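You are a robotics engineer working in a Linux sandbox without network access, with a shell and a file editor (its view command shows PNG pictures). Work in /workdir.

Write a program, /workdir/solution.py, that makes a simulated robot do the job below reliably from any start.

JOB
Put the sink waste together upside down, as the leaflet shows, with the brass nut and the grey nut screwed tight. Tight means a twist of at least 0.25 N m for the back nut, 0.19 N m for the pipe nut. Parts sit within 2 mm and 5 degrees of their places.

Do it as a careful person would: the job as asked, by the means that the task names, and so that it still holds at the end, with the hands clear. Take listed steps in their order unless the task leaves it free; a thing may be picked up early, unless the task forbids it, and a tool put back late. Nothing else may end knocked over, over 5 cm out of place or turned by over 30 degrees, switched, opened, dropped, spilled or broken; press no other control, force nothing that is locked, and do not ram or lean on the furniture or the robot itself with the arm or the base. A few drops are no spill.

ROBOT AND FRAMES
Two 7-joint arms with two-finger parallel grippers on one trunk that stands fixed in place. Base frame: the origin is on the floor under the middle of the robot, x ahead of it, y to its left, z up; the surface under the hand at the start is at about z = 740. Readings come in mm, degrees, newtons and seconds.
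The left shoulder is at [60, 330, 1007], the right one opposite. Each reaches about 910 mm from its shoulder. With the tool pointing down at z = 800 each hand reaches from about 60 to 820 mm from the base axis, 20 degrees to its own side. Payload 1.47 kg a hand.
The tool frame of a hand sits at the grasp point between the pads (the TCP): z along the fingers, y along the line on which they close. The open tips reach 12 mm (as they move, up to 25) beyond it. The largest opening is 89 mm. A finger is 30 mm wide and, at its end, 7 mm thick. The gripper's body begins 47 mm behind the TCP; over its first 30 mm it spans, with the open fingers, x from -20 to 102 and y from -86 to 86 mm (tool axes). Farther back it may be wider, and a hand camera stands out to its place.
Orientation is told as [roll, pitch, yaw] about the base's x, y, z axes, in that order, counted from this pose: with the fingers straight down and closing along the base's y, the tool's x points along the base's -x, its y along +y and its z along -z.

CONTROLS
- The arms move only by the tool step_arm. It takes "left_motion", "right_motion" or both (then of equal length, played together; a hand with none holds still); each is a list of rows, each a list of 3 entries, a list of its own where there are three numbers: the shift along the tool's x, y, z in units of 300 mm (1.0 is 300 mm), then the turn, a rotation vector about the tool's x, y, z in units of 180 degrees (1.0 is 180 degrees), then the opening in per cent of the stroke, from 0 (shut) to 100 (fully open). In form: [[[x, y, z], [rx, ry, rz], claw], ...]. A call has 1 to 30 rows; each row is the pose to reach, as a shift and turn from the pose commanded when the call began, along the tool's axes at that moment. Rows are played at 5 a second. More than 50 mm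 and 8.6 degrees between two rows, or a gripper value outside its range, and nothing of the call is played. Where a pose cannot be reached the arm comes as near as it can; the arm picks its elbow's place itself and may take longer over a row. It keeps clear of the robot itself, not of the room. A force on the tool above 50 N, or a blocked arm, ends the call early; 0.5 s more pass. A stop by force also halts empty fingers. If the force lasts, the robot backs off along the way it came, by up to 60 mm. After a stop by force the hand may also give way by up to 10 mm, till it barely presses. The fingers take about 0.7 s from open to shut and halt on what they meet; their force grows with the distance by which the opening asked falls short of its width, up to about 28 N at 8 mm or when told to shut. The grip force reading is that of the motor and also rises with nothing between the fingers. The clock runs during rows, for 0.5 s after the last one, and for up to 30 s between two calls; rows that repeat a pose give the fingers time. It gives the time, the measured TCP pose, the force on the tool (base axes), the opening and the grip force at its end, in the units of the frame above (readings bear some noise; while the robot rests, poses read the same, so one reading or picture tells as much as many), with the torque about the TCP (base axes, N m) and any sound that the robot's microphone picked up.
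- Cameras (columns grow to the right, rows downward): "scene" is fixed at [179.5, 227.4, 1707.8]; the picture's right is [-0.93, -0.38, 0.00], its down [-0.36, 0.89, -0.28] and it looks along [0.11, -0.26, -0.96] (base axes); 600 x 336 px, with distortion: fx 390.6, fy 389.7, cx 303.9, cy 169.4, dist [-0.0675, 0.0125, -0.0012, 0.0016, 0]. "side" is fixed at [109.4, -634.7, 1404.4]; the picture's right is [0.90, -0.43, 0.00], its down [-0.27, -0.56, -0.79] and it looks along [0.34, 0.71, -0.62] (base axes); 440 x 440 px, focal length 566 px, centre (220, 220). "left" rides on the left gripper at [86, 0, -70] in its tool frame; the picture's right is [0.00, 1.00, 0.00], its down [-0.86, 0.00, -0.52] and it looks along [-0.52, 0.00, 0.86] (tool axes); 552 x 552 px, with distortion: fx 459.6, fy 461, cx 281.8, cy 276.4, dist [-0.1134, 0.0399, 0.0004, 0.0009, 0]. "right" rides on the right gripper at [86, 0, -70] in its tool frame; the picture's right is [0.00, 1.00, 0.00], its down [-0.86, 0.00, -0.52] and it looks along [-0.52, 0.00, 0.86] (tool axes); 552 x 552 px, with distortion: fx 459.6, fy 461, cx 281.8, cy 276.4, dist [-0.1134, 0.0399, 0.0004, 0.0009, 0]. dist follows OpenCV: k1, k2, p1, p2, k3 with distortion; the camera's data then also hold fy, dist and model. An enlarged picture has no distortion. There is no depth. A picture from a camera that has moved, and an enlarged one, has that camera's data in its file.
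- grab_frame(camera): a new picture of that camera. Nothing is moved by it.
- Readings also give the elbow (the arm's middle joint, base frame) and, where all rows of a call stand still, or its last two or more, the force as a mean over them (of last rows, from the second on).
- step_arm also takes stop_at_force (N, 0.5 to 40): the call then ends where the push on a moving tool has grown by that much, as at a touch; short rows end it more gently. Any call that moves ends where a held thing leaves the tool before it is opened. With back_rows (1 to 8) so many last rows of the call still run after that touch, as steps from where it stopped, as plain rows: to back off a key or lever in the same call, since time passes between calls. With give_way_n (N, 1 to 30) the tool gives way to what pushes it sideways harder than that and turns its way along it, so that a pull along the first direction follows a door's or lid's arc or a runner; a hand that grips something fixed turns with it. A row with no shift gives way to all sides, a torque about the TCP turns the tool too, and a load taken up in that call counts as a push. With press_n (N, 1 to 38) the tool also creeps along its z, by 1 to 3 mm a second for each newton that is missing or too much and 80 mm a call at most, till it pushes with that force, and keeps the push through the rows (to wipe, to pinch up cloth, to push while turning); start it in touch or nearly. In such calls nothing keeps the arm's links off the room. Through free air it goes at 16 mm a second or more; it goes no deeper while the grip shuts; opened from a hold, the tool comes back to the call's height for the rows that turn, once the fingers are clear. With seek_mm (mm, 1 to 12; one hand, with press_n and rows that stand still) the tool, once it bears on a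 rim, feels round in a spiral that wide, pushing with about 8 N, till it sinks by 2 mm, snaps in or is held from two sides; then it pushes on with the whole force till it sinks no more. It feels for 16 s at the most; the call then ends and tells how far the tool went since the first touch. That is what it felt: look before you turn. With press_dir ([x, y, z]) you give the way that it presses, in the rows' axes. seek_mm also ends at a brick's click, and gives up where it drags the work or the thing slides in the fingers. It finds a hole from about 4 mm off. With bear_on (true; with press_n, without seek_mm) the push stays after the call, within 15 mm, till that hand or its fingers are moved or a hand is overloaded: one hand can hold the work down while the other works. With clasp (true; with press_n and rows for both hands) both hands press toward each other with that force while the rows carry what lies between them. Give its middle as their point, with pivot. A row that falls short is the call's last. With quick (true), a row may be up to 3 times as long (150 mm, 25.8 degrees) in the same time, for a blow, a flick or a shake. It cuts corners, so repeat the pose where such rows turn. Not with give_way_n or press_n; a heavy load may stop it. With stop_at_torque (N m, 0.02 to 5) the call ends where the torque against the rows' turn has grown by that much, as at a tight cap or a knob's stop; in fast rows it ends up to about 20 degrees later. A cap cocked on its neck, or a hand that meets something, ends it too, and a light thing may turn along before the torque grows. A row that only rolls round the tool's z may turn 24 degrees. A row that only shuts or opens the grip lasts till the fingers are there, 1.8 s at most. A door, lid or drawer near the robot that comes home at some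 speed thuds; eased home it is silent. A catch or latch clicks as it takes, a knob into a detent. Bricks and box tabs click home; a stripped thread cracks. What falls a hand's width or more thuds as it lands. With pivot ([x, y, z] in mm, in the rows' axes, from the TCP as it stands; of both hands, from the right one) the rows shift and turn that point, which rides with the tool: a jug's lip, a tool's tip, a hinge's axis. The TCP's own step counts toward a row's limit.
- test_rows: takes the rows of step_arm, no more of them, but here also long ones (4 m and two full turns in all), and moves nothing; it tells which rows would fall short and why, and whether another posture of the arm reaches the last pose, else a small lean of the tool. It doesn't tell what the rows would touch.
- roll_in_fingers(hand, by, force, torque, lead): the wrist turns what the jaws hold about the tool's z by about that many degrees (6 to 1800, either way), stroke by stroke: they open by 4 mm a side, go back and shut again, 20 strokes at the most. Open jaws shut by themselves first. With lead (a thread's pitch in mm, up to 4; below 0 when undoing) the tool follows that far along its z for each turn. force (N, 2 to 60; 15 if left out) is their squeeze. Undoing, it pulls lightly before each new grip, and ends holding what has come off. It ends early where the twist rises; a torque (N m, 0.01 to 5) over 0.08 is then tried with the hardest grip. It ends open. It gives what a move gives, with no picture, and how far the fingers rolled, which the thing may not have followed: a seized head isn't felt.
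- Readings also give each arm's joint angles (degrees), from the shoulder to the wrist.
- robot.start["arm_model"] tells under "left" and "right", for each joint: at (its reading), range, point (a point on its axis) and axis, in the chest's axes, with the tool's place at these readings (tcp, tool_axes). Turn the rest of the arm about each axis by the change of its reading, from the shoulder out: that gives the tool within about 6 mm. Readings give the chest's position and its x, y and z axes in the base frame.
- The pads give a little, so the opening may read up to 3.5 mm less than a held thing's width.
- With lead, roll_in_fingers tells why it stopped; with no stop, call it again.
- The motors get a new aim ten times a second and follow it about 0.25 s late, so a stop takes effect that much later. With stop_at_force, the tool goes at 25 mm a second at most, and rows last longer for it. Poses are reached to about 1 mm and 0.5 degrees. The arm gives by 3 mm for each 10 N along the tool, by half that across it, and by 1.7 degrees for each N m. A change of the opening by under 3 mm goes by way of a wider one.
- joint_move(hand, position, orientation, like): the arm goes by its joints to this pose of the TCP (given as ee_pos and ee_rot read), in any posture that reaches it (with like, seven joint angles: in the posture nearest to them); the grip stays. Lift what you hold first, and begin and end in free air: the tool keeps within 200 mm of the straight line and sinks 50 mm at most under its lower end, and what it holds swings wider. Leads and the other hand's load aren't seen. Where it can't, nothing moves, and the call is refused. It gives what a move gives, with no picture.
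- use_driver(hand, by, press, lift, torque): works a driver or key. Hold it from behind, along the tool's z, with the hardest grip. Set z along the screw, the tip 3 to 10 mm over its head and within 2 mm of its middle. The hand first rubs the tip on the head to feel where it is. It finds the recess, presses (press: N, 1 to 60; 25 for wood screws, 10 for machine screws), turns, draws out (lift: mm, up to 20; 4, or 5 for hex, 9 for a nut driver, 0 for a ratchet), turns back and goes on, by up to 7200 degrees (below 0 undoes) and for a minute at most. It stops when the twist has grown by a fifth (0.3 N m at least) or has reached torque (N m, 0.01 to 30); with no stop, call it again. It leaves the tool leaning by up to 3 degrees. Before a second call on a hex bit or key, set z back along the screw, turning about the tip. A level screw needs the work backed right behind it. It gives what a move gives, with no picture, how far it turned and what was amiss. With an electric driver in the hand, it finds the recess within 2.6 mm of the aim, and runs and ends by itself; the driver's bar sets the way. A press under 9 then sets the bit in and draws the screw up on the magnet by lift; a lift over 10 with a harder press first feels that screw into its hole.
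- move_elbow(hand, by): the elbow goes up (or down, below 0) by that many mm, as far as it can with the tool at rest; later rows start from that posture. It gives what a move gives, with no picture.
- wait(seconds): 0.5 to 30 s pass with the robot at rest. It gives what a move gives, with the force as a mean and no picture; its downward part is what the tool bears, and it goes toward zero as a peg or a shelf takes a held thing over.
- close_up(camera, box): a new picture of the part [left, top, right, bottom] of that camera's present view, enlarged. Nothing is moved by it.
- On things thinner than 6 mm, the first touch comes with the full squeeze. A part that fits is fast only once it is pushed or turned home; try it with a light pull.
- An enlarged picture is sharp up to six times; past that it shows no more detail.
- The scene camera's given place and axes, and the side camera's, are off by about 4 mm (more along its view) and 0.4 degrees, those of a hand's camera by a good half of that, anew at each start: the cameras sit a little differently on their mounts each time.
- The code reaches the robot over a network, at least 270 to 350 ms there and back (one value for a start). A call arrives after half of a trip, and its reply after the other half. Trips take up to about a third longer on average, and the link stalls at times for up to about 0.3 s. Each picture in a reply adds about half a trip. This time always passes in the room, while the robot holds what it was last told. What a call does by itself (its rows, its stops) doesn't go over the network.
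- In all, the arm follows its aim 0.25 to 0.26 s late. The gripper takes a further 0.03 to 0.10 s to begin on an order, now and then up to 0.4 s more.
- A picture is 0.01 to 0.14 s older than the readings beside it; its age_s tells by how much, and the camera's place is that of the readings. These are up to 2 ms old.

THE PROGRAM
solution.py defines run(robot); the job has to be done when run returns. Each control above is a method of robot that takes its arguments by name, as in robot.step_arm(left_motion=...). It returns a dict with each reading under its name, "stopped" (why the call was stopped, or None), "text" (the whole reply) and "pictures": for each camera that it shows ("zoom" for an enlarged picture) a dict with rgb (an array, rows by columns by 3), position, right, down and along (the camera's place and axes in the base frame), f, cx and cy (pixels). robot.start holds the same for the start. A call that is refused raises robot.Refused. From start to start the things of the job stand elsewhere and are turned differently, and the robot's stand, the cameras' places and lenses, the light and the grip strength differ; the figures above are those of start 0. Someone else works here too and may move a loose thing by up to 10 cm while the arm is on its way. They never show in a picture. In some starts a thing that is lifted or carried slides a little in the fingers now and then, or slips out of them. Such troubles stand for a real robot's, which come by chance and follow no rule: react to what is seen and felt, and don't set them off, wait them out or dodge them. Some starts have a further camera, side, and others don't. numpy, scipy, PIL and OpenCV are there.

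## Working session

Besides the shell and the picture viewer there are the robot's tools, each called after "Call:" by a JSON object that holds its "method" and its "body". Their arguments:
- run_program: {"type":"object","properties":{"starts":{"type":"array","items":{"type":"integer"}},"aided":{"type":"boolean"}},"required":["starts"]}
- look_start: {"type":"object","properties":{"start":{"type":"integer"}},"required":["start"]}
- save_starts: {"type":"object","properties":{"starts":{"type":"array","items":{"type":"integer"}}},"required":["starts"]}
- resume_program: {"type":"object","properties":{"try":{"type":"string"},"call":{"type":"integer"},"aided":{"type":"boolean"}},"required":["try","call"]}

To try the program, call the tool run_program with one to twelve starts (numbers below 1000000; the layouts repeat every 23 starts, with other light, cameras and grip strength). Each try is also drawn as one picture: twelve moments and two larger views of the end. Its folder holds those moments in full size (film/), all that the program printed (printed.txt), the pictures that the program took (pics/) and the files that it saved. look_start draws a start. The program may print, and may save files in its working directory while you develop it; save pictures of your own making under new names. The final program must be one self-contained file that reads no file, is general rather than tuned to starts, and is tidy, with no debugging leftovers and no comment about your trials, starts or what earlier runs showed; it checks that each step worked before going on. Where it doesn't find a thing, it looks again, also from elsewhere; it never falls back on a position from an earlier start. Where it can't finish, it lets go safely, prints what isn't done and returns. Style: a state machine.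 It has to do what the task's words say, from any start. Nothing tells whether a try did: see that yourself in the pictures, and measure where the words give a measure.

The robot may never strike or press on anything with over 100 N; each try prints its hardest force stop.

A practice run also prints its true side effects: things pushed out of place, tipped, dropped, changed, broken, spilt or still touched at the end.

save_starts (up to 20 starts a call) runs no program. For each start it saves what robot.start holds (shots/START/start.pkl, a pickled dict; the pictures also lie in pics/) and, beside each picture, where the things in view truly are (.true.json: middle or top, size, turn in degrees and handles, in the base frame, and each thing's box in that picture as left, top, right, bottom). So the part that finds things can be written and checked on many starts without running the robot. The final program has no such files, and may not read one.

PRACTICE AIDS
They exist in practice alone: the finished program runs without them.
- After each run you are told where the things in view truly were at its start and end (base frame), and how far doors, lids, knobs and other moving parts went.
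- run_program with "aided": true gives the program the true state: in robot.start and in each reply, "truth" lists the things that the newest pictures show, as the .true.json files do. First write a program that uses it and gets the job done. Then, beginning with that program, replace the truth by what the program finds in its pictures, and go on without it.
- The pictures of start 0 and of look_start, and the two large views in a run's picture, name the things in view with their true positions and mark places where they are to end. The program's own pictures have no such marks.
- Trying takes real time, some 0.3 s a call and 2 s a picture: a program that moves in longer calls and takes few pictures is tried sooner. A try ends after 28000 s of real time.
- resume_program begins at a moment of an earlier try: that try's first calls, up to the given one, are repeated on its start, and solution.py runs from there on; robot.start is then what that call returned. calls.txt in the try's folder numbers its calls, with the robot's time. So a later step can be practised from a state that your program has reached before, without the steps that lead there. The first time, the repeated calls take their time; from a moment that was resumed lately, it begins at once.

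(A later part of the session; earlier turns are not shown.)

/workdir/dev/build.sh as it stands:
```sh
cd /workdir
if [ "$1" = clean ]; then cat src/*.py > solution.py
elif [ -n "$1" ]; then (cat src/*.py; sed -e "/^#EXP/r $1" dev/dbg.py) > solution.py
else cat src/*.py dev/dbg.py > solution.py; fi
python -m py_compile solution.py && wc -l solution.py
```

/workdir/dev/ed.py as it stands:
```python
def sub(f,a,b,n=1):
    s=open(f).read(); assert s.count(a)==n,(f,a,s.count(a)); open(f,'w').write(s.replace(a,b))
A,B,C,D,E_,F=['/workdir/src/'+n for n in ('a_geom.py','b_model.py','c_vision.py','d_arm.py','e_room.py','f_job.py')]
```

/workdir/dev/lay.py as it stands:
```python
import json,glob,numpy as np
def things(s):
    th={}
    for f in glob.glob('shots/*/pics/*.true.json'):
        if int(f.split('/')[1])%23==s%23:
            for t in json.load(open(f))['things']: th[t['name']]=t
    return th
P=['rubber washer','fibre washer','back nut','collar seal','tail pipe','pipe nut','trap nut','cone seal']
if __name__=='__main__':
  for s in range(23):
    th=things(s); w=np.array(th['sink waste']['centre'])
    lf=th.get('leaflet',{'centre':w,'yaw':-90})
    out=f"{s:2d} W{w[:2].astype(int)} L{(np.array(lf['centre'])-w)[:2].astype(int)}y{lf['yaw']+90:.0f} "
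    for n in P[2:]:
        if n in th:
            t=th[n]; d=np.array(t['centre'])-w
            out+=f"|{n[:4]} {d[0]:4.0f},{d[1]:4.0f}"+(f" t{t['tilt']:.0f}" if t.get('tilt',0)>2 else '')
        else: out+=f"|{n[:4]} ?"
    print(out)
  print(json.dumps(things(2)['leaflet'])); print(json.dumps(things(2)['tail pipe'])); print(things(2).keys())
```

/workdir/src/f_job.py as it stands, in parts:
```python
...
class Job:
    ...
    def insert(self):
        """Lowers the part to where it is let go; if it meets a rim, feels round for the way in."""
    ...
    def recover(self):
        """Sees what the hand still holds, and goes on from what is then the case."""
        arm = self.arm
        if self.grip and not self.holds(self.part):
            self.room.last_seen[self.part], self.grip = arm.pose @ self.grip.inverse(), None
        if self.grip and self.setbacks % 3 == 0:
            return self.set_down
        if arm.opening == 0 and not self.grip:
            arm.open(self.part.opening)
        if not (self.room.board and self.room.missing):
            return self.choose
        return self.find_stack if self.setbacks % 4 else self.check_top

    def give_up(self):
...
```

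```bash
cd /workdir && python - <<'E'
import sys; sys.path.insert(0,'dev')
from ed import *
sub(F,"""        if self.grip and self.setbacks % 3 == 0:
            return self.set_down
        if arm.opening == 0""","""        if arm.opening == 0""")
sub(F,"""        return self.find_stack if self.setbacks % 4 else self.check_top
""","""        return self.find_stack if self.setbacks % 3 else self.set_down if self.grip else self.check_top
""")
E
sh dev/build.sh; cat dev/mock.py
```

```text
1894 solution.py
"""Kinematic mock: runs the real Job with ideal vision.  usage: mock.py [-v] [-t trouble] seeds..."""
import glob,pickle,time,sys,io,contextlib,traceback
sys.path.insert(0,'/workdir/dev')
exec(''.join(open(f).read() for f in sorted(glob.glob('/workdir/src/[a-f]_*.py'))))
np.set_printoptions(precision=1,suppress=True,linewidth=200)
from lay import things
from multiprocessing import Pool
W=None
class World:
    class Refused(Exception): pass
    def __init__(self,seed,trouble):
        self.rng=np.random.default_rng(seed); self.trouble=trouble
        self.start=pickle.load(open(f'/workdir/shots/{seed%40}/start.pkl','rb')); T=things(seed)
        self.r=dict(self.start); self.P={}; w=np.array(T['sink waste']['centre'],float)
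        for part in PARTS:
            t=T[part.name]; c=np.array(t['centre'],float); tilt=t.get('tilt',0)
            ax=turn(heading(self.rng.uniform(0,360))*93)@UP if tilt>80 else turn([0,tilt*np.sign(c[0]-w[0]),0])@UP
            for k in range(50):
                self.P[part]=part.centred(c,ax)
                if tilt<80: break
                if all(np.linalg.norm((part.points(self.P[part])-T[o.name]['centre'])[:,:2],axis=1).min()>o.radius+2 for o in PARTS if o is not part): break
                ax=turn(heading(self.rng.uniform(0,360))*93)@UP
        self.board=Block(Pose(np.r_[w[:2],748.],np.eye(3)),np.array([100.,240]))
        self.bars={p:self.P[p].p for p in (RUBBER,FIBRE)}
        lf=T.get('leaflet',{'centre':w+[272,0,100],'yaw':-90}); n=-heading(lf['yaw']+90); n=n*np.cos(np.radians(35))+UP*np.sin(np.radians(35))
        self.leaflet=Pose.along(np.array(lf['centre'],float),n)
        link=Link(self); self.ch={s:Arm(link,s).chain for s in ('left','right')}
        self.hand={s:Arm(link,s).pose for s in self.ch}; self.q={s:np.array(self.r[s+'_joint angles']) for s in self.ch}
        self.gap={s:89. for s in self.ch}; self.held={s:None for s in self.ch}; self.stack=[WASTE]; self.turns={BACK_NUT:0,PIPE_NUT:0}
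        self.t=0; self.warn=[]; self.events=[]; self.state=''; self.asked={s:89 for s in self.ch}
    def note(self,m):
        if m not in [w[1] for w in self.warn]: self.warn.append((self.state,m))
    def floor(self,pts):
        r=Room(); r.poses[WASTE]=self.P[WASTE]; r.board,r.bars=self.board,self.bars; return r.floor(pts)
    def ik(self,s,pose):
        ch,q=self.ch[s],self.q[s]
        for _ in range(6):
            tool,points,axes=ch.forward(q); miss=np.r_[pose.p-tool.p,200*np.radians(rotvec(pose.R@tool.R.T))]
            if np.abs(miss).max()<1: break
            J=np.c_[np.cross(axes,tool.p-points),200*axes].T
            q=np.clip(q+np.degrees(J.T@np.linalg.solve(J@J.T+50*np.eye(6),miss)),*ch.limits.T)
        if np.abs(miss).max()>25: self.note(f'{s} falls short')
        self.q[s]=q
    def settle(self,part,pose,scatter=0):
        """where a released part comes to rest"""
        foot=self.P[WASTE].p
        if np.linalg.norm(flat(part.middle(pose)-foot))<4 and part is PARTS[len(self.stack)] and pose.z[2]>0.9 or (part in (RUBBER,FIBRE) and part is PARTS[len(self.stack)] and np.linalg.norm(flat(pose.p-foot))<4):
            self.P[part]=Pose.along(foot+UP*(THREADS[part].start if part in THREADS else part.seat)); self.stack.append(part)
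            if part is CONE and 'wedge' in self.trouble and self.rng.random()<0.7: self.P[part]=Pose.along(self.P[part].p+UP*2,turn([4,0,0])@UP)
            return
        axis=pose.z
        if scatter:
            axis=turn(heading(self.rng.uniform(0,360))*93)@UP if part is PIPE else UP
            if 'flip' in self.trouble and part is not PIPE: axis=[-UP,-UP,heading(self.rng.uniform(0,360))][self.rng.integers(3 if part in (PIPE_NUT,TRAP_NUT) else 2)]
        elif abs(axis[2])>0.9: axis=UP*np.sign(axis[2])
        elif abs(axis[2])<0.2: axis=unit(flat(axis))
        else:
            a=angle_between(axis,UP); self.events.append(f'tipped {part.name} {a:.0f}')
            axis=unit(flat(axis)) if abs(a-90)<{PIPE_NUT:29,TRAP_NUT:18,PIPE:70}.get(part,12) else UP*np.sign(axis[2])
        for k in range(200):
            new=part.centred(part.middle(pose)+flat(self.rng.normal(size=3))*(scatter+k*0.5),axis)
            pts=part.points(new); new=new.shifted(UP*(np.median(self.floor(pts))-part.lowest(new))); pts=part.points(new)
            if np.ptp(self.floor(pts))<1 and self.leaflet.to_local(pts)[:,2].min()>0 and pts[:,0].min()>190 and np.abs(pts[:,1]-foot[1]).max()<240 and all(o.distance(p,pts)>0.5 for o,p in self.P.items() if o is not part): break
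        if not scatter and part.lowest(pose)-part.lowest(new)>8.5: self.note(f'{part.name} let go {part.lowest(pose)-part.lowest(new):.0f} high')
        if not scatter and k: self.note(f'{part.name} let go on something')
        self.P[part]=new
    def set(self,s,pose,opening,kw):
        old=self.hand[s]; h=self.held[s]; stop=None; self.asked[s]=opening
        if h and opening>h[0].width:
            self.held[s]=None
            if h[0] not in self.stack: self.settle(h[0],self.P[h[0]])
            h=None
        self.force=0; foot=self.P[WASTE].p; nut=h[0] if h and h[0] in self.stack and h[0] in THREADS else None; touch=old.p[2]
        if not h and PIPE_NUT in self.stack and self.gap[s]<45 and np.linalg.norm(flat(old.p-foot))<15:
            pts=old.to_world(hand_skin(round(self.gap[s]))); touch=old.p[2]+PIPE_NUT.highest(self.P[PIPE_NUT])-pts[:,2].min()
            if pose.p[2]<touch:
                nut=PIPE_NUT
                if 'stop_at_force' in kw: stop='the force changed'
        if nut:
            spin=wrap(azimuth(pose.R[:,1])-azimuth(old.R[:,1])); self.force=max(touch-pose.p[2],0)/0.7
            th=THREADS[nut]; self.turns[nut]-=spin; z=max(th.start-th.lead*self.turns[nut]/360,nut.seat); dz=foot[2]+z-self.P[nut].p[2]
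            pose=old.turned(UP*spin,foot).shifted(UP*(touch-old.p[2]+dz))
            self.P[nut]=Pose.along(foot+UP*z)
            if z<=nut.seat and 'stop_at_torque' in kw and abs(spin)>1: stop='the torque grew'
        elif h and h[0] in self.stack:
            if h[0] is TRAP_NUT and pose.p[2]>old.p[2] and CONE in self.stack: self.P[CONE]=Pose.along(self.P[WASTE].p+UP*CONE.seat)
        elif h:
            part=h[0]; new=pose@h[1]; foot=self.P[WASTE].p
            pts=part.points(new); ground=(self.floor(pts)-pts[:,2]).max()
            if np.linalg.norm(flat(new.p-foot))<4: ground=foot[2]+(THREADS[part].start if part in THREADS else part.seat)-new.p[2]
            if ground>0 and pose.p[2]<old.p[2] and 'stop_at_force' in kw: pose=pose.shifted(UP*ground); stop='the force changed'
            elif ground>2.5: self.note(f'held {part.name} in the ground {ground:.0f}')
            self.P[part]=pose@h[1]
            if np.linalg.norm(flat(new.p-foot))>4:
                for o,p in self.P.items():
                    if o is not part and o.distance(p,part.points(self.P[part]))<-1.5: self.note(f'held {part.name} hits {o.name}')
            if 'drop' in self.trouble and part.lowest(self.P[part])>775 and self.rng.random()<(0.02 if 'flip' in self.trouble and part not in (RUBBER,FIBRE,PIPE) else 0.004) and len(self.events)<4:
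                self.held[s]=h=None; self.settle(part,self.P[part],20); stop='the held thing left the tool'; self.events.append(f'drop {part.name} {self.P[part].z[2]:.0f}')
        self.hand[s]=pose
        if not h and opening<self.gap[s]:
            for part,p in self.P.items():
                loc=pose.to_local(part.points(p)); m=(np.abs(loc[:,0])<15)&(loc[:,2]<tip_reach(part.width)+1)&(loc[:,2]>-20)&(np.abs(loc[:,1])<self.gap[s]/2+0.5)
                if m.sum()>3 and np.ptp(loc[m,1])>max(opening,10) and (not h or np.ptp(loc[m,1])>wide): h=(part,pose.inverse()@p); wide=np.ptp(loc[m,1])
            if h: self.held[s]=h; self.gap[s]=h[0].width if abs(wide-h[0].width)<4 else wide
        if not h: self.gap[s]=opening
        self.check(s,pose,h); return stop
    def check(self,s,pose,h):
        if pose.p[2]>1050 and pose.p[0]<400: return
        pts=pose.to_world(hand_skin(round(self.gap[s])))
        if (pts[:,2]-self.floor(pts)).min()<-1: self.note(f'{s} hand in the floor')
        if self.leaflet.to_local(pts[pts[:,2]<1005])[:,2].min(initial=9)<0: self.note(f'{s} hand in the leaflet')
        for o,p in self.P.items():
            if not(h and o is h[0]) and o.distance(p,pts)<-1: self.note(f'{s} hand hits {o.name}')
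    def reply(self,stop=None):
        for s in self.ch:
            self.r.update({s+'_ee_pos':self.hand[s].p,s+'_ee_rot':Rotation.from_matrix(self.hand[s].R@FINGERS_DOWN).as_euler('xyz',degrees=True),s+'_finger_gap':self.gap[s],s+'_joint angles':self.q[s],s+'_contact_force':UP*getattr(self,'force',0),s+'_mean force':UP*getattr(self,'force',0),s+'_wrist_torque':UP*0})
        self.r.update(t=self.t,stopped=stop); return dict(self.r)
    def disturb(self,s):
        if 'move' in self.trouble and self.state=='approach' and self.hand[s].p[2]>880 and self.rng.random()<0.15 and len(self.events)<4 and not self.held[s]:
            part=PARTS[len(self.stack)] if self.rng.random()<0.7 else self.rng.choice(PARTS[len(self.stack):])
            p=self.P[part]; p=p.shifted(heading(self.rng.uniform(0,360))*self.rng.uniform(30,100)); n=len(self.warn)
            self.settle(part,part.centred(part.middle(p),UP*np.sign(p.z[2]) if abs(p.z[2])>0.5 else unit(flat(p.z)))); del self.warn[n:]; self.events.append(f'move {part.name}')
    def step_arm(self,**kw):
        s='left' if 'left_motion' in kw else 'right'; rows=kw[s+'_motion']; base=getattr(self,'aim'+s,self.hand[s]); last=base; self.t+=0.9; k=3 if kw.get('quick') else 1
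        assert 1<=len(rows)<=30
        poses=[base@Pose(np.array(r[0])*300,turn(np.array(r[1])*180)) for r in rows]
        for a,b in zip([base]+poses,poses):
            if np.linalg.norm(a.p-b.p)>50*k or np.linalg.norm(rotvec(a.R@b.R.T))>8.6*k: self.note('row too long'); raise self.Refused('row too long')
        self.disturb(s)
        for pose,r in zip(poses,rows):
            self.t+=max(0.2,np.linalg.norm(pose.p-last.p)/25*('stop_at_force' in kw)); last=pose
            stop=self.set(s,pose,r[2]*0.89,kw); self.ik(s,self.hand[s])
            if stop: break
        setattr(self,'aim'+s,self.hand[s] if stop or 'press_n' in kw else pose); return self.reply(stop)
    def joint_move(self,hand,position,orientation,like):
        s=hand; target=Pose(np.array(position),Rotation.from_euler('xyz',orientation,degrees=True).as_matrix()@FINGERS_DOWN); self.t+=3; self.disturb(s); stop=None
        for q in np.linspace(self.q[s],like,10)[1:-1]: stop=stop or self.set(s,self.ch[s].forward(q)[0],self.asked[s],{})
        stop=self.set(s,target,self.asked[s],{}) or stop; self.q[s]=np.array(like); setattr(self,'aim'+s,target); return self.reply(stop)
def look(self,points=None,margin=12):
    W.t+=0.4; v=self.lens.moved(self.pose,self.gap); v.zoom=None if points is None else (np.mean(points,0),np.ptp(points,axis=0).max()/2+margin); return v
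Arm.look=look
def visible(view,part):
    p=W.P[part]; others=[(o,q) for o,q in W.P.items() if o is not part and np.linalg.norm(q.p-p.p)<130]
    if view.zoom and np.linalg.norm(np.cross(part.middle(p)-view.zoom[0],unit(view.zoom[0]-view.eye)))>view.zoom[1]+5: return False
    return in_sight(view,part,p)>0.5 and in_sight(view,part,p,others)>0.04
def noisy(part,p):
    if part in (RUBBER,FIBRE) and p.z[2]<0: p=part.centred(part.middle(p),-p.z)
    return part.centred(part.middle(p)+W.rng.normal(size=3)*0.3,p.z)
def best_of(view,part,poses,others=(),freedom=5):
    p=noisy(part,W.P[part])
    ok=visible(view,part) and any(np.linalg.norm(np.cross(part.middle(q)-part.middle(p),unit(q.p-view.eye)))<5 and np.linalg.norm(part.middle(q)-part.middle(p))<14 and angle_between(q.z,p.z)<30 for q in poses)
    return Sighting(p,0.8) if ok else Sighting(poses[0],0.1)
def refine(view,part,pose,others=(),rounds=3): return best_of(view,part,[pose])
def search(view,part,axes,ground,count,region=lambda p:True,possible=lambda p:True):
    p=noisy(part,W.P[part]); W.t+=0.5
    return [p] if visible(view,part) and min(angle_between(a,p.z) for a in axes)<15 and region(p.p) and possible(p) else []
def triangulate(a,b): return np.zeros((0,3))
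def plane_through(p,e): return W.leaflet
def board_round(foot,views): return W.board
def solve_mount(s): return IDENTITY,s[0][1],0
LOG=[]
def wrapstate(name):
    f=getattr(Job,name)
    def g(self,*a,**k):
        W.state=name; LOG.append(name)
        if W.t>3000: raise KeyboardInterrupt
        if VERBOSE: print(f'  STATE {name} {self.part and self.part.name} t{W.t:.0f}',self.arm and (self.arm.side,self.arm.pose.p))
        return f(self,*a,**k)
    setattr(Job,name,g)
for n in 'find_waste calibrate find_leaflet survey find_part approach grasp align insert check set_down find_stack reach_nut screw tighten shake_down make_room check_top check_nut finish recover give_up turn_over'.split():
    if hasattr(Job,n): wrapstate(n)
def one(a):
    global W
    seed,trouble=a; W=World(seed,trouble); LOG.clear(); out=io.StringIO(); t0=time.time()
    with contextlib.redirect_stdout(out):
        try: run(W)
        except KeyboardInterrupt: print('ENDLESS')
        except Exception: print(traceback.format_exc())
    ok=len(W.stack)==9 and all(abs(W.P[p].p[2]-748-p.seat)<1 for p in PARTS)
    lines=[l for l in out.getvalue().split('\n') if l and 'put together' not in l]
    return f"== {seed} L{seed%23} {'ok' if ok else 'FAIL'} t{W.t:.0f} cpu{time.time()-t0:.0f} approaches {LOG.count('approach')} setdowns {LOG.count('set_down')} {W.events or ''} {W.warn or ''}\n"+''.join('     '+l+'\n' for l in (lines if VERBOSE else lines[:14]))
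args=sys.argv[1:]; VERBOSE='-v' in args; trouble=args[args.index('-t')+1] if '-t' in args else ''
seeds=sum([list(range(int(a.split(':')[0]),int(a.split(':')[1]))) if ':' in a else [int(a)] for a in args if a[0].isdigit()],[])
if __name__=='__main__':
    for o in Pool(2).imap(one,[(s,trouble) for s in seeds]): print(o,end='',flush=True)
```

```bash
cd /workdir && export OMP_NUM_THREADS=1; time python dev/mock.py 0:23
```

```text
== 0 L0 ok t634 cpu17 approaches 8 setdowns 0  
== 1 L1 ok t619 cpu13 approaches 9 setdowns 0  
== 2 L2 ok t627 cpu11 approaches 8 setdowns 0  
== 3 L3 ok t631 cpu13 approaches 8 setdowns 0  
== 4 L4 ok t623 cpu11 approaches 8 setdowns 0  
== 5 L5 ok t620 cpu13 approaches 8 setdowns 0  
== 6 L6 ok t636 cpu15 approaches 8 setdowns 0  
== 7 L7 ok t634 cpu15 approaches 8 setdowns 0  
== 8 L8 ok t620 cpu14 approaches 8 setdowns 0  
== 9 L9 ok t617 cpu14 approaches 8 setdowns 0  
== 10 L10 ok t622 cpu13 approaches 8 setdowns 0  
== 11 L11 ok t621 cpu13 approaches 8 setdowns 0  
== 12 L12 ok t605 cpu16 approaches 8 setdowns 0  
== 13 L13 ok t622 cpu13 approaches 8 setdowns 0  
== 14 L14 ok t615 cpu14 approaches 8 setdowns 0  
== 15 L15 ok t622 cpu14 approaches 8 setdowns 0  
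== 16 L16 ok t614 cpu13 approaches 8 setdowns 0  
== 17 L17 ok t617 cpu16 approaches 8 setdowns 0  
== 18 L18 ok t628 cpu12 approaches 8 setdowns 0  
== 19 L19 ok t606 cpu15 approaches 8 setdowns 0  
== 20 L20 ok t613 cpu12 approaches 8 setdowns 0  
== 21 L21 ok t621 cpu14 approaches 8 setdowns 0  
== 22 L22 ok t634 cpu15 approaches 8 setdowns 0  [('grasp', 'held collar seal in the ground 7')]
real	2m39.996s
user	5m13.570s
sys	0m0.488s
```

Call:
{"method": "run_program", "body": {"starts": [152,153,154,155,156,157,158,159,160,161,162,163]}}

```text
start 152: the program ran to its end; ended at 701 s after 294 calls; force stops 0; side effects: none; picture: runs/037_start152/film.png
truly, at the start (base frame, mm): rubber washer middle [480.0, 225.0, 758.0], turned -90.0 degrees; fibre washer middle [385.0, 225.0, 758.0], turned -90.0 degrees; collar seal middle [289.0, 62.0, 747.0], turned -91.0 degrees; tail pipe middle [284.0, -12.0, 787.0], turned 87.0 degrees; trap nut middle [499.0, -102.0, 758.0], turned 69.0 degrees; cone seal middle [292.0, -120.0, 747.0], turned 86.0 degrees; back nut middle [475.0, 137.0, 755.0], turned -90.0 degrees; pipe nut middle [404.0, -47.0, 761.0], turned -64.0 degrees; sink waste middle [430.0, 40.0, 771.0], turned -90.0 degrees; parts board middle [430.0, 40.0, 748.0], turned -90.0 degrees; teal cloth middle [433.0, 384.0, 758.0]; linen tray middle [530.0, -340.0, 763.0], turned -90.0 degrees; leaflet middle [703.0, 36.0, 873.0], turned -87.0 degrees; orange towel middle [674.0, 396.0, 760.0]
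truly, at the end (base frame, mm): rubber washer middle [427.0, 39.0, 753.0], turned -174.0 degrees; fibre washer middle [428.0, 40.0, 758.0], turned 134.0 degrees; collar seal middle [428.0, 39.0, 794.0], turned 177.0 degrees; tail pipe middle [428.0, 39.0, 843.0], turned 39.0 degrees; trap nut middle [428.0, 39.0, 819.0], turned 82.0 degrees; cone seal middle [428.0, 39.0, 820.0], turned 132.0 degrees; back nut middle [428.0, 39.0, 767.0], turned 142.0 degrees; pipe nut middle [428.0, 39.0, 796.0], turned -111.0 degrees; divider middle [440.0, -500.0, 774.0], turned 0.0 degrees; divider middle [440.0, -545.0, 774.0], turned 0.0 degrees; divider middle [440.0, -590.0, 774.0], turned 0.0 degrees; slotted block middle [440.0, -545.0, 749.0], turned 0.0 degrees; teal cloth middle [433.0, 384.0, 758.0]; linen tray middle [530.0, -340.0, 763.0], turned -90.0 degrees
                                                                                                                                                                                                                                                                                                                                                                                                                                                                                                                                                                                                                                                                                                                                                                                                                                                                                                                                                                                                                                                                                                                                                                                                                                                                                                                                                                                                                                                                                                                                                                                    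                                                                                                                                                                                                                                                                                                                                                                                                                                                                                                                                                                                                                                                                                                                                                                                                                                                                                                                                                                                   
END t 701.2 stack 9 tight 2

start 153: the program ran to its end; ended at 690 s after 288 calls; force stops 0; side effects: none; picture: runs/037_start153/film.png
truly, at the start (base frame, mm): rubber washer middle [430.0, 175.0, 758.0], turned -90.0 degrees; fibre washer middle [335.0, 175.0, 758.0], turned -90.0 degrees; collar seal middle [230.0, 217.0, 747.0], turned -97.0 degrees; tail pipe middle [478.0, -79.0, 795.0], turned 74.0 degrees; trap nut middle [459.0, -166.0, 758.0], turned -169.0 degrees; cone seal middle [268.0, -73.0, 752.0], turned 1.0 degrees; back nut middle [264.0, 53.0, 753.0], turned -174.0 degrees; pipe nut middle [237.0, -232.0, 753.0], turned -8.0 degrees; leaflet middle [636.0, -30.0, 873.0], turned -90.0 degrees; sink waste middle [380.0, -10.0, 771.0], turned -90.0 degrees; parts board middle [380.0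, -10.0, 748.0], turned -90.0 degrees; teal cloth middle [383.0, 334.0, 758.0]; linen tray middle [480.0, -390.0, 763.0], turned -90.0 degrees; orange towel middle [624.0, 346.0, 760.0]
truly, at the end (base frame, mm): rubber washer middle [381.0, -9.0, 753.0], turned 178.0 degrees; fibre washer middle [380.0, -9.0, 758.0], turned -122.0 degrees; collar seal middle [380.0, -8.0, 794.0], turned -157.0 degrees; tail pipe middle [380.0, -8.0, 843.0], turned 41.0 degrees; trap nut middle [380.0, -8.0, 819.0], turned 176.0 degrees; cone seal middle [380.0, -8.0, 820.0], turned 57.0 degrees; back nut middle [380.0, -8.0, 767.0], turned 104.0 degrees; pipe nut middle [380.0, -8.0, 796.0], turned -49.0 degrees; divider middle [390.0, -550.0, 774.0], turned 0.0 degrees; divider middle [390.0, -595.0, 774.0], turned 0.0 degrees; divider middle [390.0, -640.0, 774.0], turned 0.0 degrees; slotted block middle [390.0, -595.0, 749.0], turned 0.0 degrees; teal cloth middle [383.0, 334.0, 758.0]; linen tray middle [480.0, -390.0, 763.0], turned -90.0 degrees
                                                                                                                                                                                                                                                                                                                                                                                                                                                                                                                                                                                                                                                                                                                                                                                                                                                                                                                                                                                                                                                                                                                                                                                                                                                                                                                                                                                          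                                                                                                                                                                                                                                                                                                                                                                                                                                                                                                                                                                                                                                                                                                                                                                                                                                                                                                                                                                                                                                                                                                                                                                             
END t 690.1 stack 9 tight 2

start 154: the program ran to its end; ended at 758 s after 296 calls; force stops 0; side effects: none; picture: runs/037_start154/film.png
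truly, at the start (base frame, mm): rubber washer middle [480.0, 175.0, 758.0], turned -90.0 degrees; fibre washer middle [385.0, 175.0, 758.0], turned -90.0 degrees; collar seal middle [543.0, -109.0, 752.0], turned -134.0 degrees; tail pipe middle [338.0, -220.0, 795.0], turned 149.0 degrees; trap nut middle [509.0, -204.0, 758.0], turned 83.0 degrees; cone seal middle [295.0, -45.0, 747.0], turned 9.0 degrees; back nut middle [475.0, 87.0, 755.0], turned -90.0 degrees; pipe nut middle [337.0, -123.0, 761.0], turned 28.0 degrees; sink waste middle [430.0, -10.0, 771.0], turned -90.0 degrees; teal cloth middle [433.0, 334.0, 758.0]; parts board middle [430.0, -10.0, 748.0], turned -90.0 degrees; orange towel middle [674.0, 346.0, 760.0]; leaflet middle [726.0, -37.0, 873.0], turned -97.0 degrees
truly, at the end (base frame, mm): rubber washer middle [431.0, -11.0, 753.0], turned 129.0 degrees; fibre washer middle [431.0, -11.0, 758.0], turned -180.0 degrees; collar seal middle [432.0, -10.0, 794.0], turned 161.0 degrees; tail pipe middle [431.0, -10.0, 843.0], turned 145.0 degrees; trap nut middle [431.0, -10.0, 819.0], turned 114.0 degrees; cone seal middle [431.0, -10.0, 820.0], turned 37.0 degrees; back nut middle [432.0, -11.0, 767.0], turned 145.0 degrees; pipe nut middle [432.0, -11.0, 796.0], turned -63.0 degrees; divider middle [440.0, -550.0, 774.0], turned 0.0 degrees; divider middle [440.0, -595.0, 774.0], turned 0.0 degrees; divider middle [440.0, -640.0, 774.0], turned 0.0 degrees; slotted block middle [440.0, -595.0, 749.0], turned 0.0 degrees; teal cloth middle [433.0, 334.0, 758.0]; linen tray middle [530.0, -390.0, 763.0], turned -90.0 degrees
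                                                                                                                                                                                                                                                                                                                                                                                                                                                                                                                                                                                                                                                                                                                                                                                                                                                                                                                                                                                                                                                                                                                                                                                                                                                                                                                                                                                                                                                                                                                                                                                                                                                                                                                                                                                                                                                                                                                                                                                                                                                                                                                                                                                                                                                                                                                                                                                                                                                                                                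                                                                       
END t 757.7 stack 9 tight 2

start 155: the program ran to its end; ended at 697 s after 276 calls; force stops 0; side effects: none; picture: runs/037_start155/film.png
truly, at the start (base frame, mm): rubber washer middle [430.0, 275.0, 758.0], turned -90.0 degrees; fibre washer middle [335.0, 275.0, 758.0], turned -90.0 degrees; collar seal middle [462.0, 91.0, 755.0], turned -134.0 degrees; tail pipe middle [259.0, -82.0, 787.0], turned 167.0 degrees; trap nut middle [359.0, 2.0, 758.0], turned 26.0 degrees; cone seal middle [401.0, -126.0, 755.0], turned 136.0 degrees; back nut middle [425.0, 187.0, 755.0], turned -90.0 degrees; pipe nut middle [242.0, 104.0, 753.0], turned 80.0 degrees; leaflet middle [635.0, 71.0, 873.0], turned -86.0 degrees; linen tray middle [480.0, -290.0, 763.0], turned -90.0 degrees; sink waste middle [380.0, 90.0, 771.0], turned -90.0 degrees; teal cloth middle [383.0, 434.0, 758.0]; parts board middle [380.0, 90.0, 748.0], turned -90.0 degrees; orange towel middle [624.0, 446.0, 760.0]
truly, at the end (base frame, mm): rubber washer middle [380.0, 93.0, 753.0], turned -142.0 degrees; fibre washer middle [380.0, 94.0, 758.0], turned 143.0 degrees; collar seal middle [380.0, 92.0, 794.0], turned -147.0 degrees; tail pipe middle [380.0, 93.0, 843.0], turned -177.0 degrees; trap nut middle [380.0, 92.0, 819.0], turned 40.0 degrees; cone seal middle [380.0, 93.0, 820.0], turned -179.0 degrees; back nut middle [380.0, 92.0, 767.0], turned 153.0 degrees; pipe nut middle [380.0, 92.0, 796.0], turned 37.0 degrees; divider middle [390.0, -540.0, 774.0], turned 0.0 degrees; divider middle [390.0, -495.0, 774.0], turned 0.0 degrees; divider middle [390.0, -450.0, 774.0], turned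 0.0 degrees; teal cloth middle [383.0, 434.0, 758.0]; slotted block middle [390.0, -495.0, 749.0], turned 0.0 degrees; linen tray middle [480.0, -290.0, 763.0], turned -90.0 degrees
                                                                                                                                                                                                                                                                                                                                                                                                                                                                                                                                                                                                                                                                                                                                                                                                                                                                                                                                                                                                                                                                                                                                                                                                                                                                                                                                                                                                                                                                                                                                                                                                                                                                                                                                                                                                                                                                                                                                                                                                                                                                                                                                                                                                                                                                                                         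                                                                                                                                                                                                                                                              
END t 696.4 stack 9 tight 2

start 156: the program ran to its end; ended at 733 s after 308 calls; force stops 0; side effects: none; picture: runs/037_start156/film.png
truly, at the start (base frame, mm): rubber washer middle [580.0, 125.0, 758.0], turned -90.0 degrees; fibre washer middle [485.0, 125.0, 758.0], turned -90.0 degrees; collar seal middle [396.0, 38.0, 747.0], turned 103.0 degrees; tail pipe middle [614.0, -220.0, 795.0], turned 0.0 degrees; trap nut middle [626.0, -86.0, 758.0], turned -144.0 degrees; cone seal middle [419.0, -157.0, 752.0], turned -165.0 degrees; back nut middle [575.0, 37.0, 755.0], turned -90.0 degrees; pipe nut middle [514.0, -239.0, 761.0], turned 107.0 degrees; sink waste middle [530.0, -60.0, 771.0], turned -90.0 degrees; teal cloth middle [533.0, 284.0, 758.0]; parts board middle [530.0, -60.0, 748.0], turned -90.0 degrees; leaflet middle [827.0, -101.0, 873.0], turned -88.0 degrees; orange towel middle [774.0, 296.0, 760.0]
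truly, at the end (base frame, mm): rubber washer middle [528.0, -58.0, 753.0], turned 122.0 degrees; fibre washer middle [529.0, -58.0, 758.0], turned 122.0 degrees; collar seal middle [529.0, -57.0, 794.0], turned -8.0 degrees; tail pipe middle [528.0, -57.0, 843.0], turned -66.0 degrees; trap nut middle [529.0, -56.0, 819.0], turned -129.0 degrees; cone seal middle [529.0, -57.0, 820.0], turned -129.0 degrees; back nut middle [528.0, -57.0, 767.0], turned 130.0 degrees; pipe nut middle [528.0, -57.0, 796.0], turned 72.0 degrees; divider middle [540.0, -600.0, 774.0], turned 0.0 degrees; divider middle [540.0, -645.0, 774.0], turned 0.0 degrees; divider middle [540.0, -690.0, 774.0], turned 0.0 degrees; slotted block middle [540.0, -645.0, 749.0], turned 0.0 degrees
                                                                                                                                                                                                                                                                                                                                                                                                                                                                                                                                                                                                                                                                                                                                                                                                                                                                                                                                                                                                                                                                                                                                                                                                                                                                                                                                                                                                                                                                                                                                                                                                                                                                                     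                                                                                                                                                                                                                                                                                                                                                                                                                                                                                                                                                                                                                                                                                                                                                                                                                                                                                  
END t 732.7 stack 9 tight 2

start 157: the program ran to its end; ended at 724 s after 281 calls; force stops 0; side effects: none; picture: runs/037_start157/film.png
truly, at the start (base frame, mm): rubber washer middle [480.0, 275.0, 758.0], turned -90.0 degrees; fibre washer middle [385.0, 275.0, 758.0], turned -90.0 degrees; collar seal middle [358.0, 114.0, 755.0], turned -89.0 degrees; tail pipe middle [527.0, -95.0, 795.0], turned -4.0 degrees; trap nut middle [394.0, 182.0, 758.0], turned -173.0 degrees; cone seal middle [289.0, -106.0, 747.0], turned 120.0 degrees; back nut middle [491.0, 182.0, 755.0], turned 178.0 degrees; pipe nut middle [324.0, 21.0, 760.0], turned 55.0 degrees; sink waste middle [430.0, 90.0, 771.0], turned -90.0 degrees; parts board middle [430.0, 90.0, 748.0], turned -90.0 degrees; leaflet middle [713.0, 56.0, 873.0], turned -95.0 degrees; teal cloth middle [433.0, 434.0, 758.0]
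truly, at the end (base frame, mm): rubber washer middle [436.0, 86.0, 753.0], turned -172.0 degrees; fibre washer middle [436.0, 86.0, 758.0], turned 173.0 degrees; collar seal middle [436.0, 87.0, 794.0], turned -120.0 degrees; tail pipe middle [435.0, 87.0, 843.0], turned -66.0 degrees; trap nut middle [436.0, 86.0, 819.0], turned 154.0 degrees; cone seal middle [436.0, 86.0, 820.0], turned 154.0 degrees; back nut middle [436.0, 87.0, 767.0], turned 90.0 degrees; pipe nut middle [436.0, 87.0, 796.0], turned 70.0 degrees; divider middle [440.0, -540.0, 774.0], turned 0.0 degrees; divider middle [440.0, -495.0, 774.0], turned 0.0 degrees; divider middle [440.0, -450.0, 774.0], turned 0.0 degrees; teal cloth middle [433.0, 434.0, 758.0]; slotted block middle [440.0, -495.0, 749.0], turned 0.0 degrees
                                                                                                                                                                                                                                                                                                                                                                                                                                                                                                                                                                                                                                                                                                                                                                                                                                                                                                                                                                                                                                                                                                                                                                                                                                                                                                                                                                                                                                                                                                                                                                                                                                                    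                                                                                                                                                                                                                                                                                                                                                                                                                                                                                                                                                                                                                                                                                                                                                                                                                                                                                                                   
END t 723.6 stack 9 tight 2

start 158: the program ran to its end; ended at 706 s after 286 calls; force stops 0; side effects: none; picture: runs/037_start158/film.png
truly, at the start (base frame, mm): rubber washer middle [580.0, 125.0, 758.0], turned -90.0 degrees; fibre washer middle [485.0, 125.0, 758.0], turned -90.0 degrees; collar seal middle [447.0, -120.0, 755.0], turned -140.0 degrees; tail pipe middle [607.0, -228.0, 795.0], turned -126.0 degrees; trap nut middle [638.0, -41.0, 756.0], turned -5.0 degrees; cone seal middle [388.0, -186.0, 747.0], turned 176.0 degrees; back nut middle [575.0, 37.0, 755.0], turned -90.0 degrees; pipe nut middle [433.0, -30.0, 761.0], turned -153.0 degrees; sink waste middle [530.0, -60.0, 771.0], turned -90.0 degrees; parts board middle [530.0, -60.0, 748.0], turned -90.0 degrees; teal cloth middle [533.0, 284.0, 758.0]; linen tray middle [630.0, -440.0,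 763.0], turned -90.0 degrees
truly, at the end (base frame, mm): rubber washer middle [531.0, -65.0, 753.0], turned -164.0 degrees; fibre washer middle [530.0, -64.0, 758.0], turned 166.0 degrees; collar seal middle [530.0, -65.0, 794.0], turned 178.0 degrees; tail pipe middle [530.0, -65.0, 843.0], turned -158.0 degrees; trap nut middle [530.0, -65.0, 819.0], turned -35.0 degrees; cone seal middle [530.0, -64.0, 820.0], turned -157.0 degrees; back nut middle [531.0, -65.0, 767.0], turned -169.0 degrees; pipe nut middle [531.0, -65.0, 796.0], turned 179.0 degrees; divider middle [540.0, -600.0, 774.0], turned 0.0 degrees; divider middle [540.0, -645.0, 774.0], turned 0.0 degrees; divider middle [540.0, -690.0, 774.0], turned 0.0 degrees; slotted block middle [540.0, -645.0, 749.0], turned 0.0 degrees
                                                                                                                                                                                                                                                                                                                                                                                                                                                                                                                                                                                                                                                                                                                                                                                                                                                                                                                                                                                                                                                                                                                                                                                                                                                                                                                                                                                                                                                                                                                                                                                                                                                   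                                                                                                                                                                                                                                                                                                                                                                                                                                                                                                                                                                                                                                                                                                                                                                                                                                                                                                                    
END t 705.8 stack 9 tight 2

start 159: the program ran to its end; ended at 726 s after 281 calls; force stops 0; side effects: none; picture: runs/037_start159/film.png
truly, at the start (base frame, mm): rubber washer middle [530.0, 175.0, 758.0], turned -90.0 degrees; fibre washer middle [435.0, 175.0, 758.0], turned -90.0 degrees; collar seal middle [567.0, 55.0, 755.0], turned 10.0 degrees; tail pipe middle [493.0, -123.0, 795.0], turned -153.0 degrees; trap nut middle [537.0, -213.0, 758.0], turned 94.0 degrees; cone seal middle [366.0, 63.0, 752.0], turned -60.0 degrees; back nut middle [578.0, -20.0, 755.0], turned 94.0 degrees; pipe nut middle [388.0, -188.0, 761.0], turned 42.0 degrees; sink waste middle [480.0, -10.0, 771.0], turned -90.0 degrees; parts board middle [480.0, -10.0, 748.0], turned -90.0 degrees; teal cloth middle [483.0, 334.0, 758.0]; leaflet middle [755.0, -36.0, 873.0], turned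 -86.0 degrees; orange towel middle [724.0, 346.0, 760.0]
truly, at the end (base frame, mm): rubber washer middle [484.0, -14.0, 753.0], turned -110.0 degrees; fibre washer middle [484.0, -15.0, 758.0], turned -111.0 degrees; collar seal middle [484.0, -14.0, 794.0], turned -42.0 degrees; tail pipe middle [484.0, -13.0, 843.0], turned 175.0 degrees; trap nut middle [484.0, -13.0, 819.0], turned 63.0 degrees; cone seal middle [484.0, -14.0, 820.0], turned -6.0 degrees; back nut middle [484.0, -14.0, 767.0], turned 112.0 degrees; pipe nut middle [484.0, -14.0, 796.0], turned 27.0 degrees; divider middle [490.0, -550.0, 774.0], turned 0.0 degrees; divider middle [490.0, -595.0, 774.0], turned 0.0 degrees; divider middle [490.0, -640.0, 774.0], turned 0.0 degrees; slotted block middle [490.0, -595.0, 749.0], turned 0.0 degrees; teal cloth middle [483.0, 334.0, 758.0]
                                                                                                                                                                                                                                                                                                                                                                                                                                                                                                                                                                                                                                                                                                                                                                                                                                                                                                                                                                                                                                                                                                                                                                                                                                                                                                                                                                                                                                                                                                                                                                                   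                                                                                                                                                                                                                                                                                                                                                                                                                                                                                                                                                                                                                                                                                                                                                                                                                                                                                                                                                                                    
END t 725.5 stack 9 tight 2

start 160: the program ran to its end; ended at 709 s after 284 calls; force stops 0; side effects: none; picture: runs/037_start160/film.png
truly, at the start (base frame, mm): rubber washer middle [480.0, 225.0, 758.0], turned -90.0 degrees; fibre washer middle [385.0, 225.0, 758.0], turned -90.0 degrees; collar seal middle [546.0, 116.0, 748.0], turned 95.0 degrees; tail pipe middle [278.0, 18.0, 758.0], turned 95.0 degrees; trap nut middle [454.0, -175.0, 758.0], turned -107.0 degrees; cone seal middle [529.0, 11.0, 755.0], turned 77.0 degrees; back nut middle [320.0, 107.0, 754.0], turned 168.0 degrees; pipe nut middle [346.0, -137.0, 761.0], turned -30.0 degrees; teal cloth middle [433.0, 384.0, 758.0]; sink waste middle [430.0, 40.0, 771.0], turned -90.0 degrees; parts board middle [430.0, 40.0, 748.0],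 turned -90.0 degrees; orange towel middle [674.0, 396.0, 760.0]; leaflet middle [704.0, 31.0, 873.0], turned -97.0 degrees; linen tray middle [530.0, -340.0, 763.0], turned -90.0 degrees
truly, at the end (base frame, mm): rubber washer middle [425.0, 43.0, 753.0], turned 57.0 degrees; fibre washer middle [426.0, 42.0, 758.0], turned 72.0 degrees; collar seal middle [425.0, 42.0, 794.0], turned 58.0 degrees; tail pipe middle [425.0, 42.0, 843.0], turned -111.0 degrees; trap nut middle [426.0, 42.0, 819.0], turned -62.0 degrees; cone seal middle [425.0, 42.0, 820.0], turned 91.0 degrees; back nut middle [425.0, 42.0, 767.0], turned -111.0 degrees; pipe nut middle [425.0, 42.0, 796.0], turned -69.0 degrees; divider middle [440.0, -500.0, 774.0], turned 0.0 degrees; divider middle [440.0, -545.0, 774.0], turned 0.0 degrees; divider middle [440.0, -590.0, 774.0], turned 0.0 degrees; slotted block middle [440.0, -545.0, 749.0], turned 0.0 degrees; teal cloth middle [433.0, 384.0, 758.0]; linen tray middle [530.0, -340.0, 763.0], turned -90.0 degrees
                                                                                                                                                                                                                                                                                                                                                                                                                                                                                                                                                                                                                                                                                                                                                                                                                                                                                                                                                                                                                                                                                                                                                                                                                                                                                                                                                                                          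                                                                                                                                                                                                                                                                                                                                                                                                                                                                                                                                                                                                                                                                                                                                                                                                                                                                                                                                                                                                                                                                                                                                                                             
END t 709.3 stack 9 tight 2

start 161: the program ran to its end; ended at 699 s after 288 calls; force stops 0; side effects: none; picture: runs/037_start161/film.png
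truly, at the start (base frame, mm): rubber washer middle [430.0, 175.0, 758.0], turned -90.0 degrees; fibre washer middle [335.0, 175.0, 758.0], turned -90.0 degrees; collar seal middle [236.0, 165.0, 747.0], turned 45.0 degrees; tail pipe middle [373.0, -180.0, 795.0], turned 45.0 degrees; trap nut middle [247.0, -183.0, 750.0], turned -47.0 degrees; cone seal middle [321.0, 93.0, 755.0], turned 125.0 degrees; back nut middle [425.0, 87.0, 755.0], turned -90.0 degrees; pipe nut middle [479.0, -26.0, 761.0], turned 148.0 degrees; sink waste middle [380.0, -10.0, 771.0], turned -90.0 degrees; parts board middle [380.0, -10.0, 748.0], turned -90.0 degrees; leaflet middle [667.0, -13.0, 873.0], turned -91.0 degrees; teal cloth middle [383.0, 334.0, 758.0]; linen tray middle [480.0, -390.0, 763.0], turned -90.0 degrees; orange towel middle [624.0, 346.0, 760.0]
truly, at the end (base frame, mm): rubber washer middle [377.0, -8.0, 753.0], turned -132.0 degrees; fibre washer middle [377.0, -8.0, 758.0], turned -177.0 degrees; collar seal middle [378.0, -8.0, 794.0], turned -16.0 degrees; tail pipe middle [377.0, -7.0, 843.0], turned 71.0 degrees; trap nut middle [378.0, -7.0, 819.0], turned -3.0 degrees; cone seal middle [377.0, -7.0, 820.0], turned 93.0 degrees; back nut middle [378.0, -8.0, 767.0], turned -123.0 degrees; pipe nut middle [378.0, -8.0, 796.0], turned 162.0 degrees; divider middle [390.0, -550.0, 774.0], turned 0.0 degrees; divider middle [390.0, -595.0, 774.0], turned 0.0 degrees; divider middle [390.0, -640.0, 774.0], turned 0.0 degrees; slotted block middle [390.0, -595.0, 749.0], turned 0.0 degrees; teal cloth middle [383.0, 334.0, 758.0]; linen tray middle [480.0, -390.0, 763.0], turned -90.0 degrees
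                                                                                                                                                                                                                                                                                                                                                                                                                                                                                                                                                                                                                                                                                                                                                                                                                                                                                                                                                                                                                                                                                                                                                                                                                                                                                                                                                                                                                                                                                                                                                                                                                                                                                                                                                                                                                                                                                                                                                                                                                                                                                                                                                                                                                                                                                                                                                                                                                                                                                                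                                                                       
END t 698.8 stack 9 tight 2

start 162: the program ran to its end; ended at 828 s after 336 calls; force stops 0; side effects: none; picture: runs/037_start162/film.png
truly, at the start (base frame, mm): rubber washer middle [580.0, 125.0, 758.0], turned -90.0 degrees; fibre washer middle [485.0, 125.0, 758.0], turned -90.0 degrees; collar seal middle [399.0, 141.0, 747.0], turned -53.0 degrees; tail pipe middle [389.0, -280.0, 787.0], turned -146.0 degrees; trap nut middle [549.0, -162.0, 758.0], turned -23.0 degrees; cone seal middle [418.0, -124.0, 752.0], turned -74.0 degrees; back nut middle [575.0, 37.0, 755.0], turned -90.0 degrees; pipe nut middle [398.0, -22.0, 753.0], turned -171.0 degrees; sink waste middle [530.0, -60.0, 771.0], turned -90.0 degrees; parts board middle [530.0, -60.0, 748.0], turned -90.0 degrees; teal cloth middle [533.0, 284.0, 758.0]
truly, at the end (base frame, mm): rubber washer middle [525.0, -57.0, 753.0], turned 166.0 degrees; fibre washer middle [525.0, -57.0, 758.0], turned 150.0 degrees; collar seal middle [525.0, -56.0, 794.0], turned -147.0 degrees; tail pipe middle [525.0, -56.0, 843.0], turned -147.0 degrees; trap nut middle [525.0, -56.0, 819.0], turned -10.0 degrees; cone seal middle [525.0, -56.0, 820.0], turned -9.0 degrees; back nut middle [526.0, -56.0, 767.0], turned 173.0 degrees; pipe nut middle [526.0, -56.0, 796.0], turned 125.0 degrees; divider middle [540.0, -600.0, 774.0], turned 0.0 degrees; divider middle [540.0, -645.0, 774.0], turned 0.0 degrees; divider middle [540.0, -690.0, 774.0], turned 0.0 degrees; slotted block middle [540.0, -645.0, 749.0], turned 0.0 degrees
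                                                                                                                                                                                                                                                                                                                                                                                                                                                                                                                                                                                                                                                                                                                                                                                                                                                                                                                                                                                                                                                                                                                                                                                                                                                                                                                                                                                                                                                                                                                                                                                                                                                                                                                                                                                                                                                                                                                                                                                                                                                                                                                                                                                                                                                                                                                                                                                                                                                                                                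                                                                       
END t 827.5 stack 9 tight 2

start 163: the program ran to its end; ended at 704 s after 287 calls; force stops 0; side effects: none; picture: runs/037_start163/film.png
truly, at the start (base frame, mm): rubber washer middle [430.0, 175.0, 758.0], turned -90.0 degrees; fibre washer middle [335.0, 175.0, 758.0], turned -90.0 degrees; collar seal middle [271.0, -95.0, 752.0], turned -78.0 degrees; tail pipe middle [529.0, -9.0, 758.0], turned -109.0 degrees; trap nut middle [359.0, -148.0, 758.0], turned 119.0 degrees; cone seal middle [238.0, -210.0, 747.0], turned -89.0 degrees; back nut middle [425.0, 87.0, 755.0], turned -90.0 degrees; pipe nut middle [273.0, 31.0, 759.0], turned 21.0 degrees; sink waste middle [380.0, -10.0, 771.0], turned -90.0 degrees; parts board middle [380.0, -10.0, 748.0], turned -90.0 degrees; teal cloth middle [383.0, 334.0, 758.0]; linen tray middle [480.0, -390.0, 763.0], turned -90.0 degrees; leaflet middle [680.0, -9.0, 873.0], turned -80.0 degrees; orange towel middle [624.0, 346.0, 760.0]
truly, at the end (base frame, mm): rubber washer middle [380.0, -8.0, 753.0], turned -165.0 degrees; fibre washer middle [380.0, -9.0, 758.0], turned -105.0 degrees; collar seal middle [381.0, -8.0, 794.0], turned -74.0 degrees; tail pipe middle [381.0, -8.0, 843.0], turned 47.0 degrees; trap nut middle [380.0, -8.0, 819.0], turned 117.0 degrees; cone seal middle [381.0, -8.0, 820.0], turned -85.0 degrees; back nut middle [381.0, -8.0, 767.0], turned -111.0 degrees; pipe nut middle [381.0, -8.0, 796.0], turned -21.0 degrees; divider middle [390.0, -550.0, 774.0], turned 0.0 degrees; divider middle [390.0, -595.0, 774.0], turned 0.0 degrees; divider middle [390.0, -640.0, 774.0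], turned 0.0 degrees; slotted block middle [390.0, -595.0, 749.0], turned 0.0 degrees; teal cloth middle [383.0, 334.0, 758.0]; linen tray middle [480.0, -390.0, 763.0], turned -90.0 degrees
                                                                                                                                                                                                                                                                                                                                                                                                                                                                                                                                                                                                                                                                                                                                                                                                                                                                                                                                                                                                                                                                                                                                                                                                                                                                                                                                                                                                                                                                                                                                                                                                                                                                                                                                                                                                                                                                                                                                                                                                                                                                                                                                                                                                                                                                                                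                                                                                                                                                                                                                                                                       
END t 703.7 stack 9 tight 2
```

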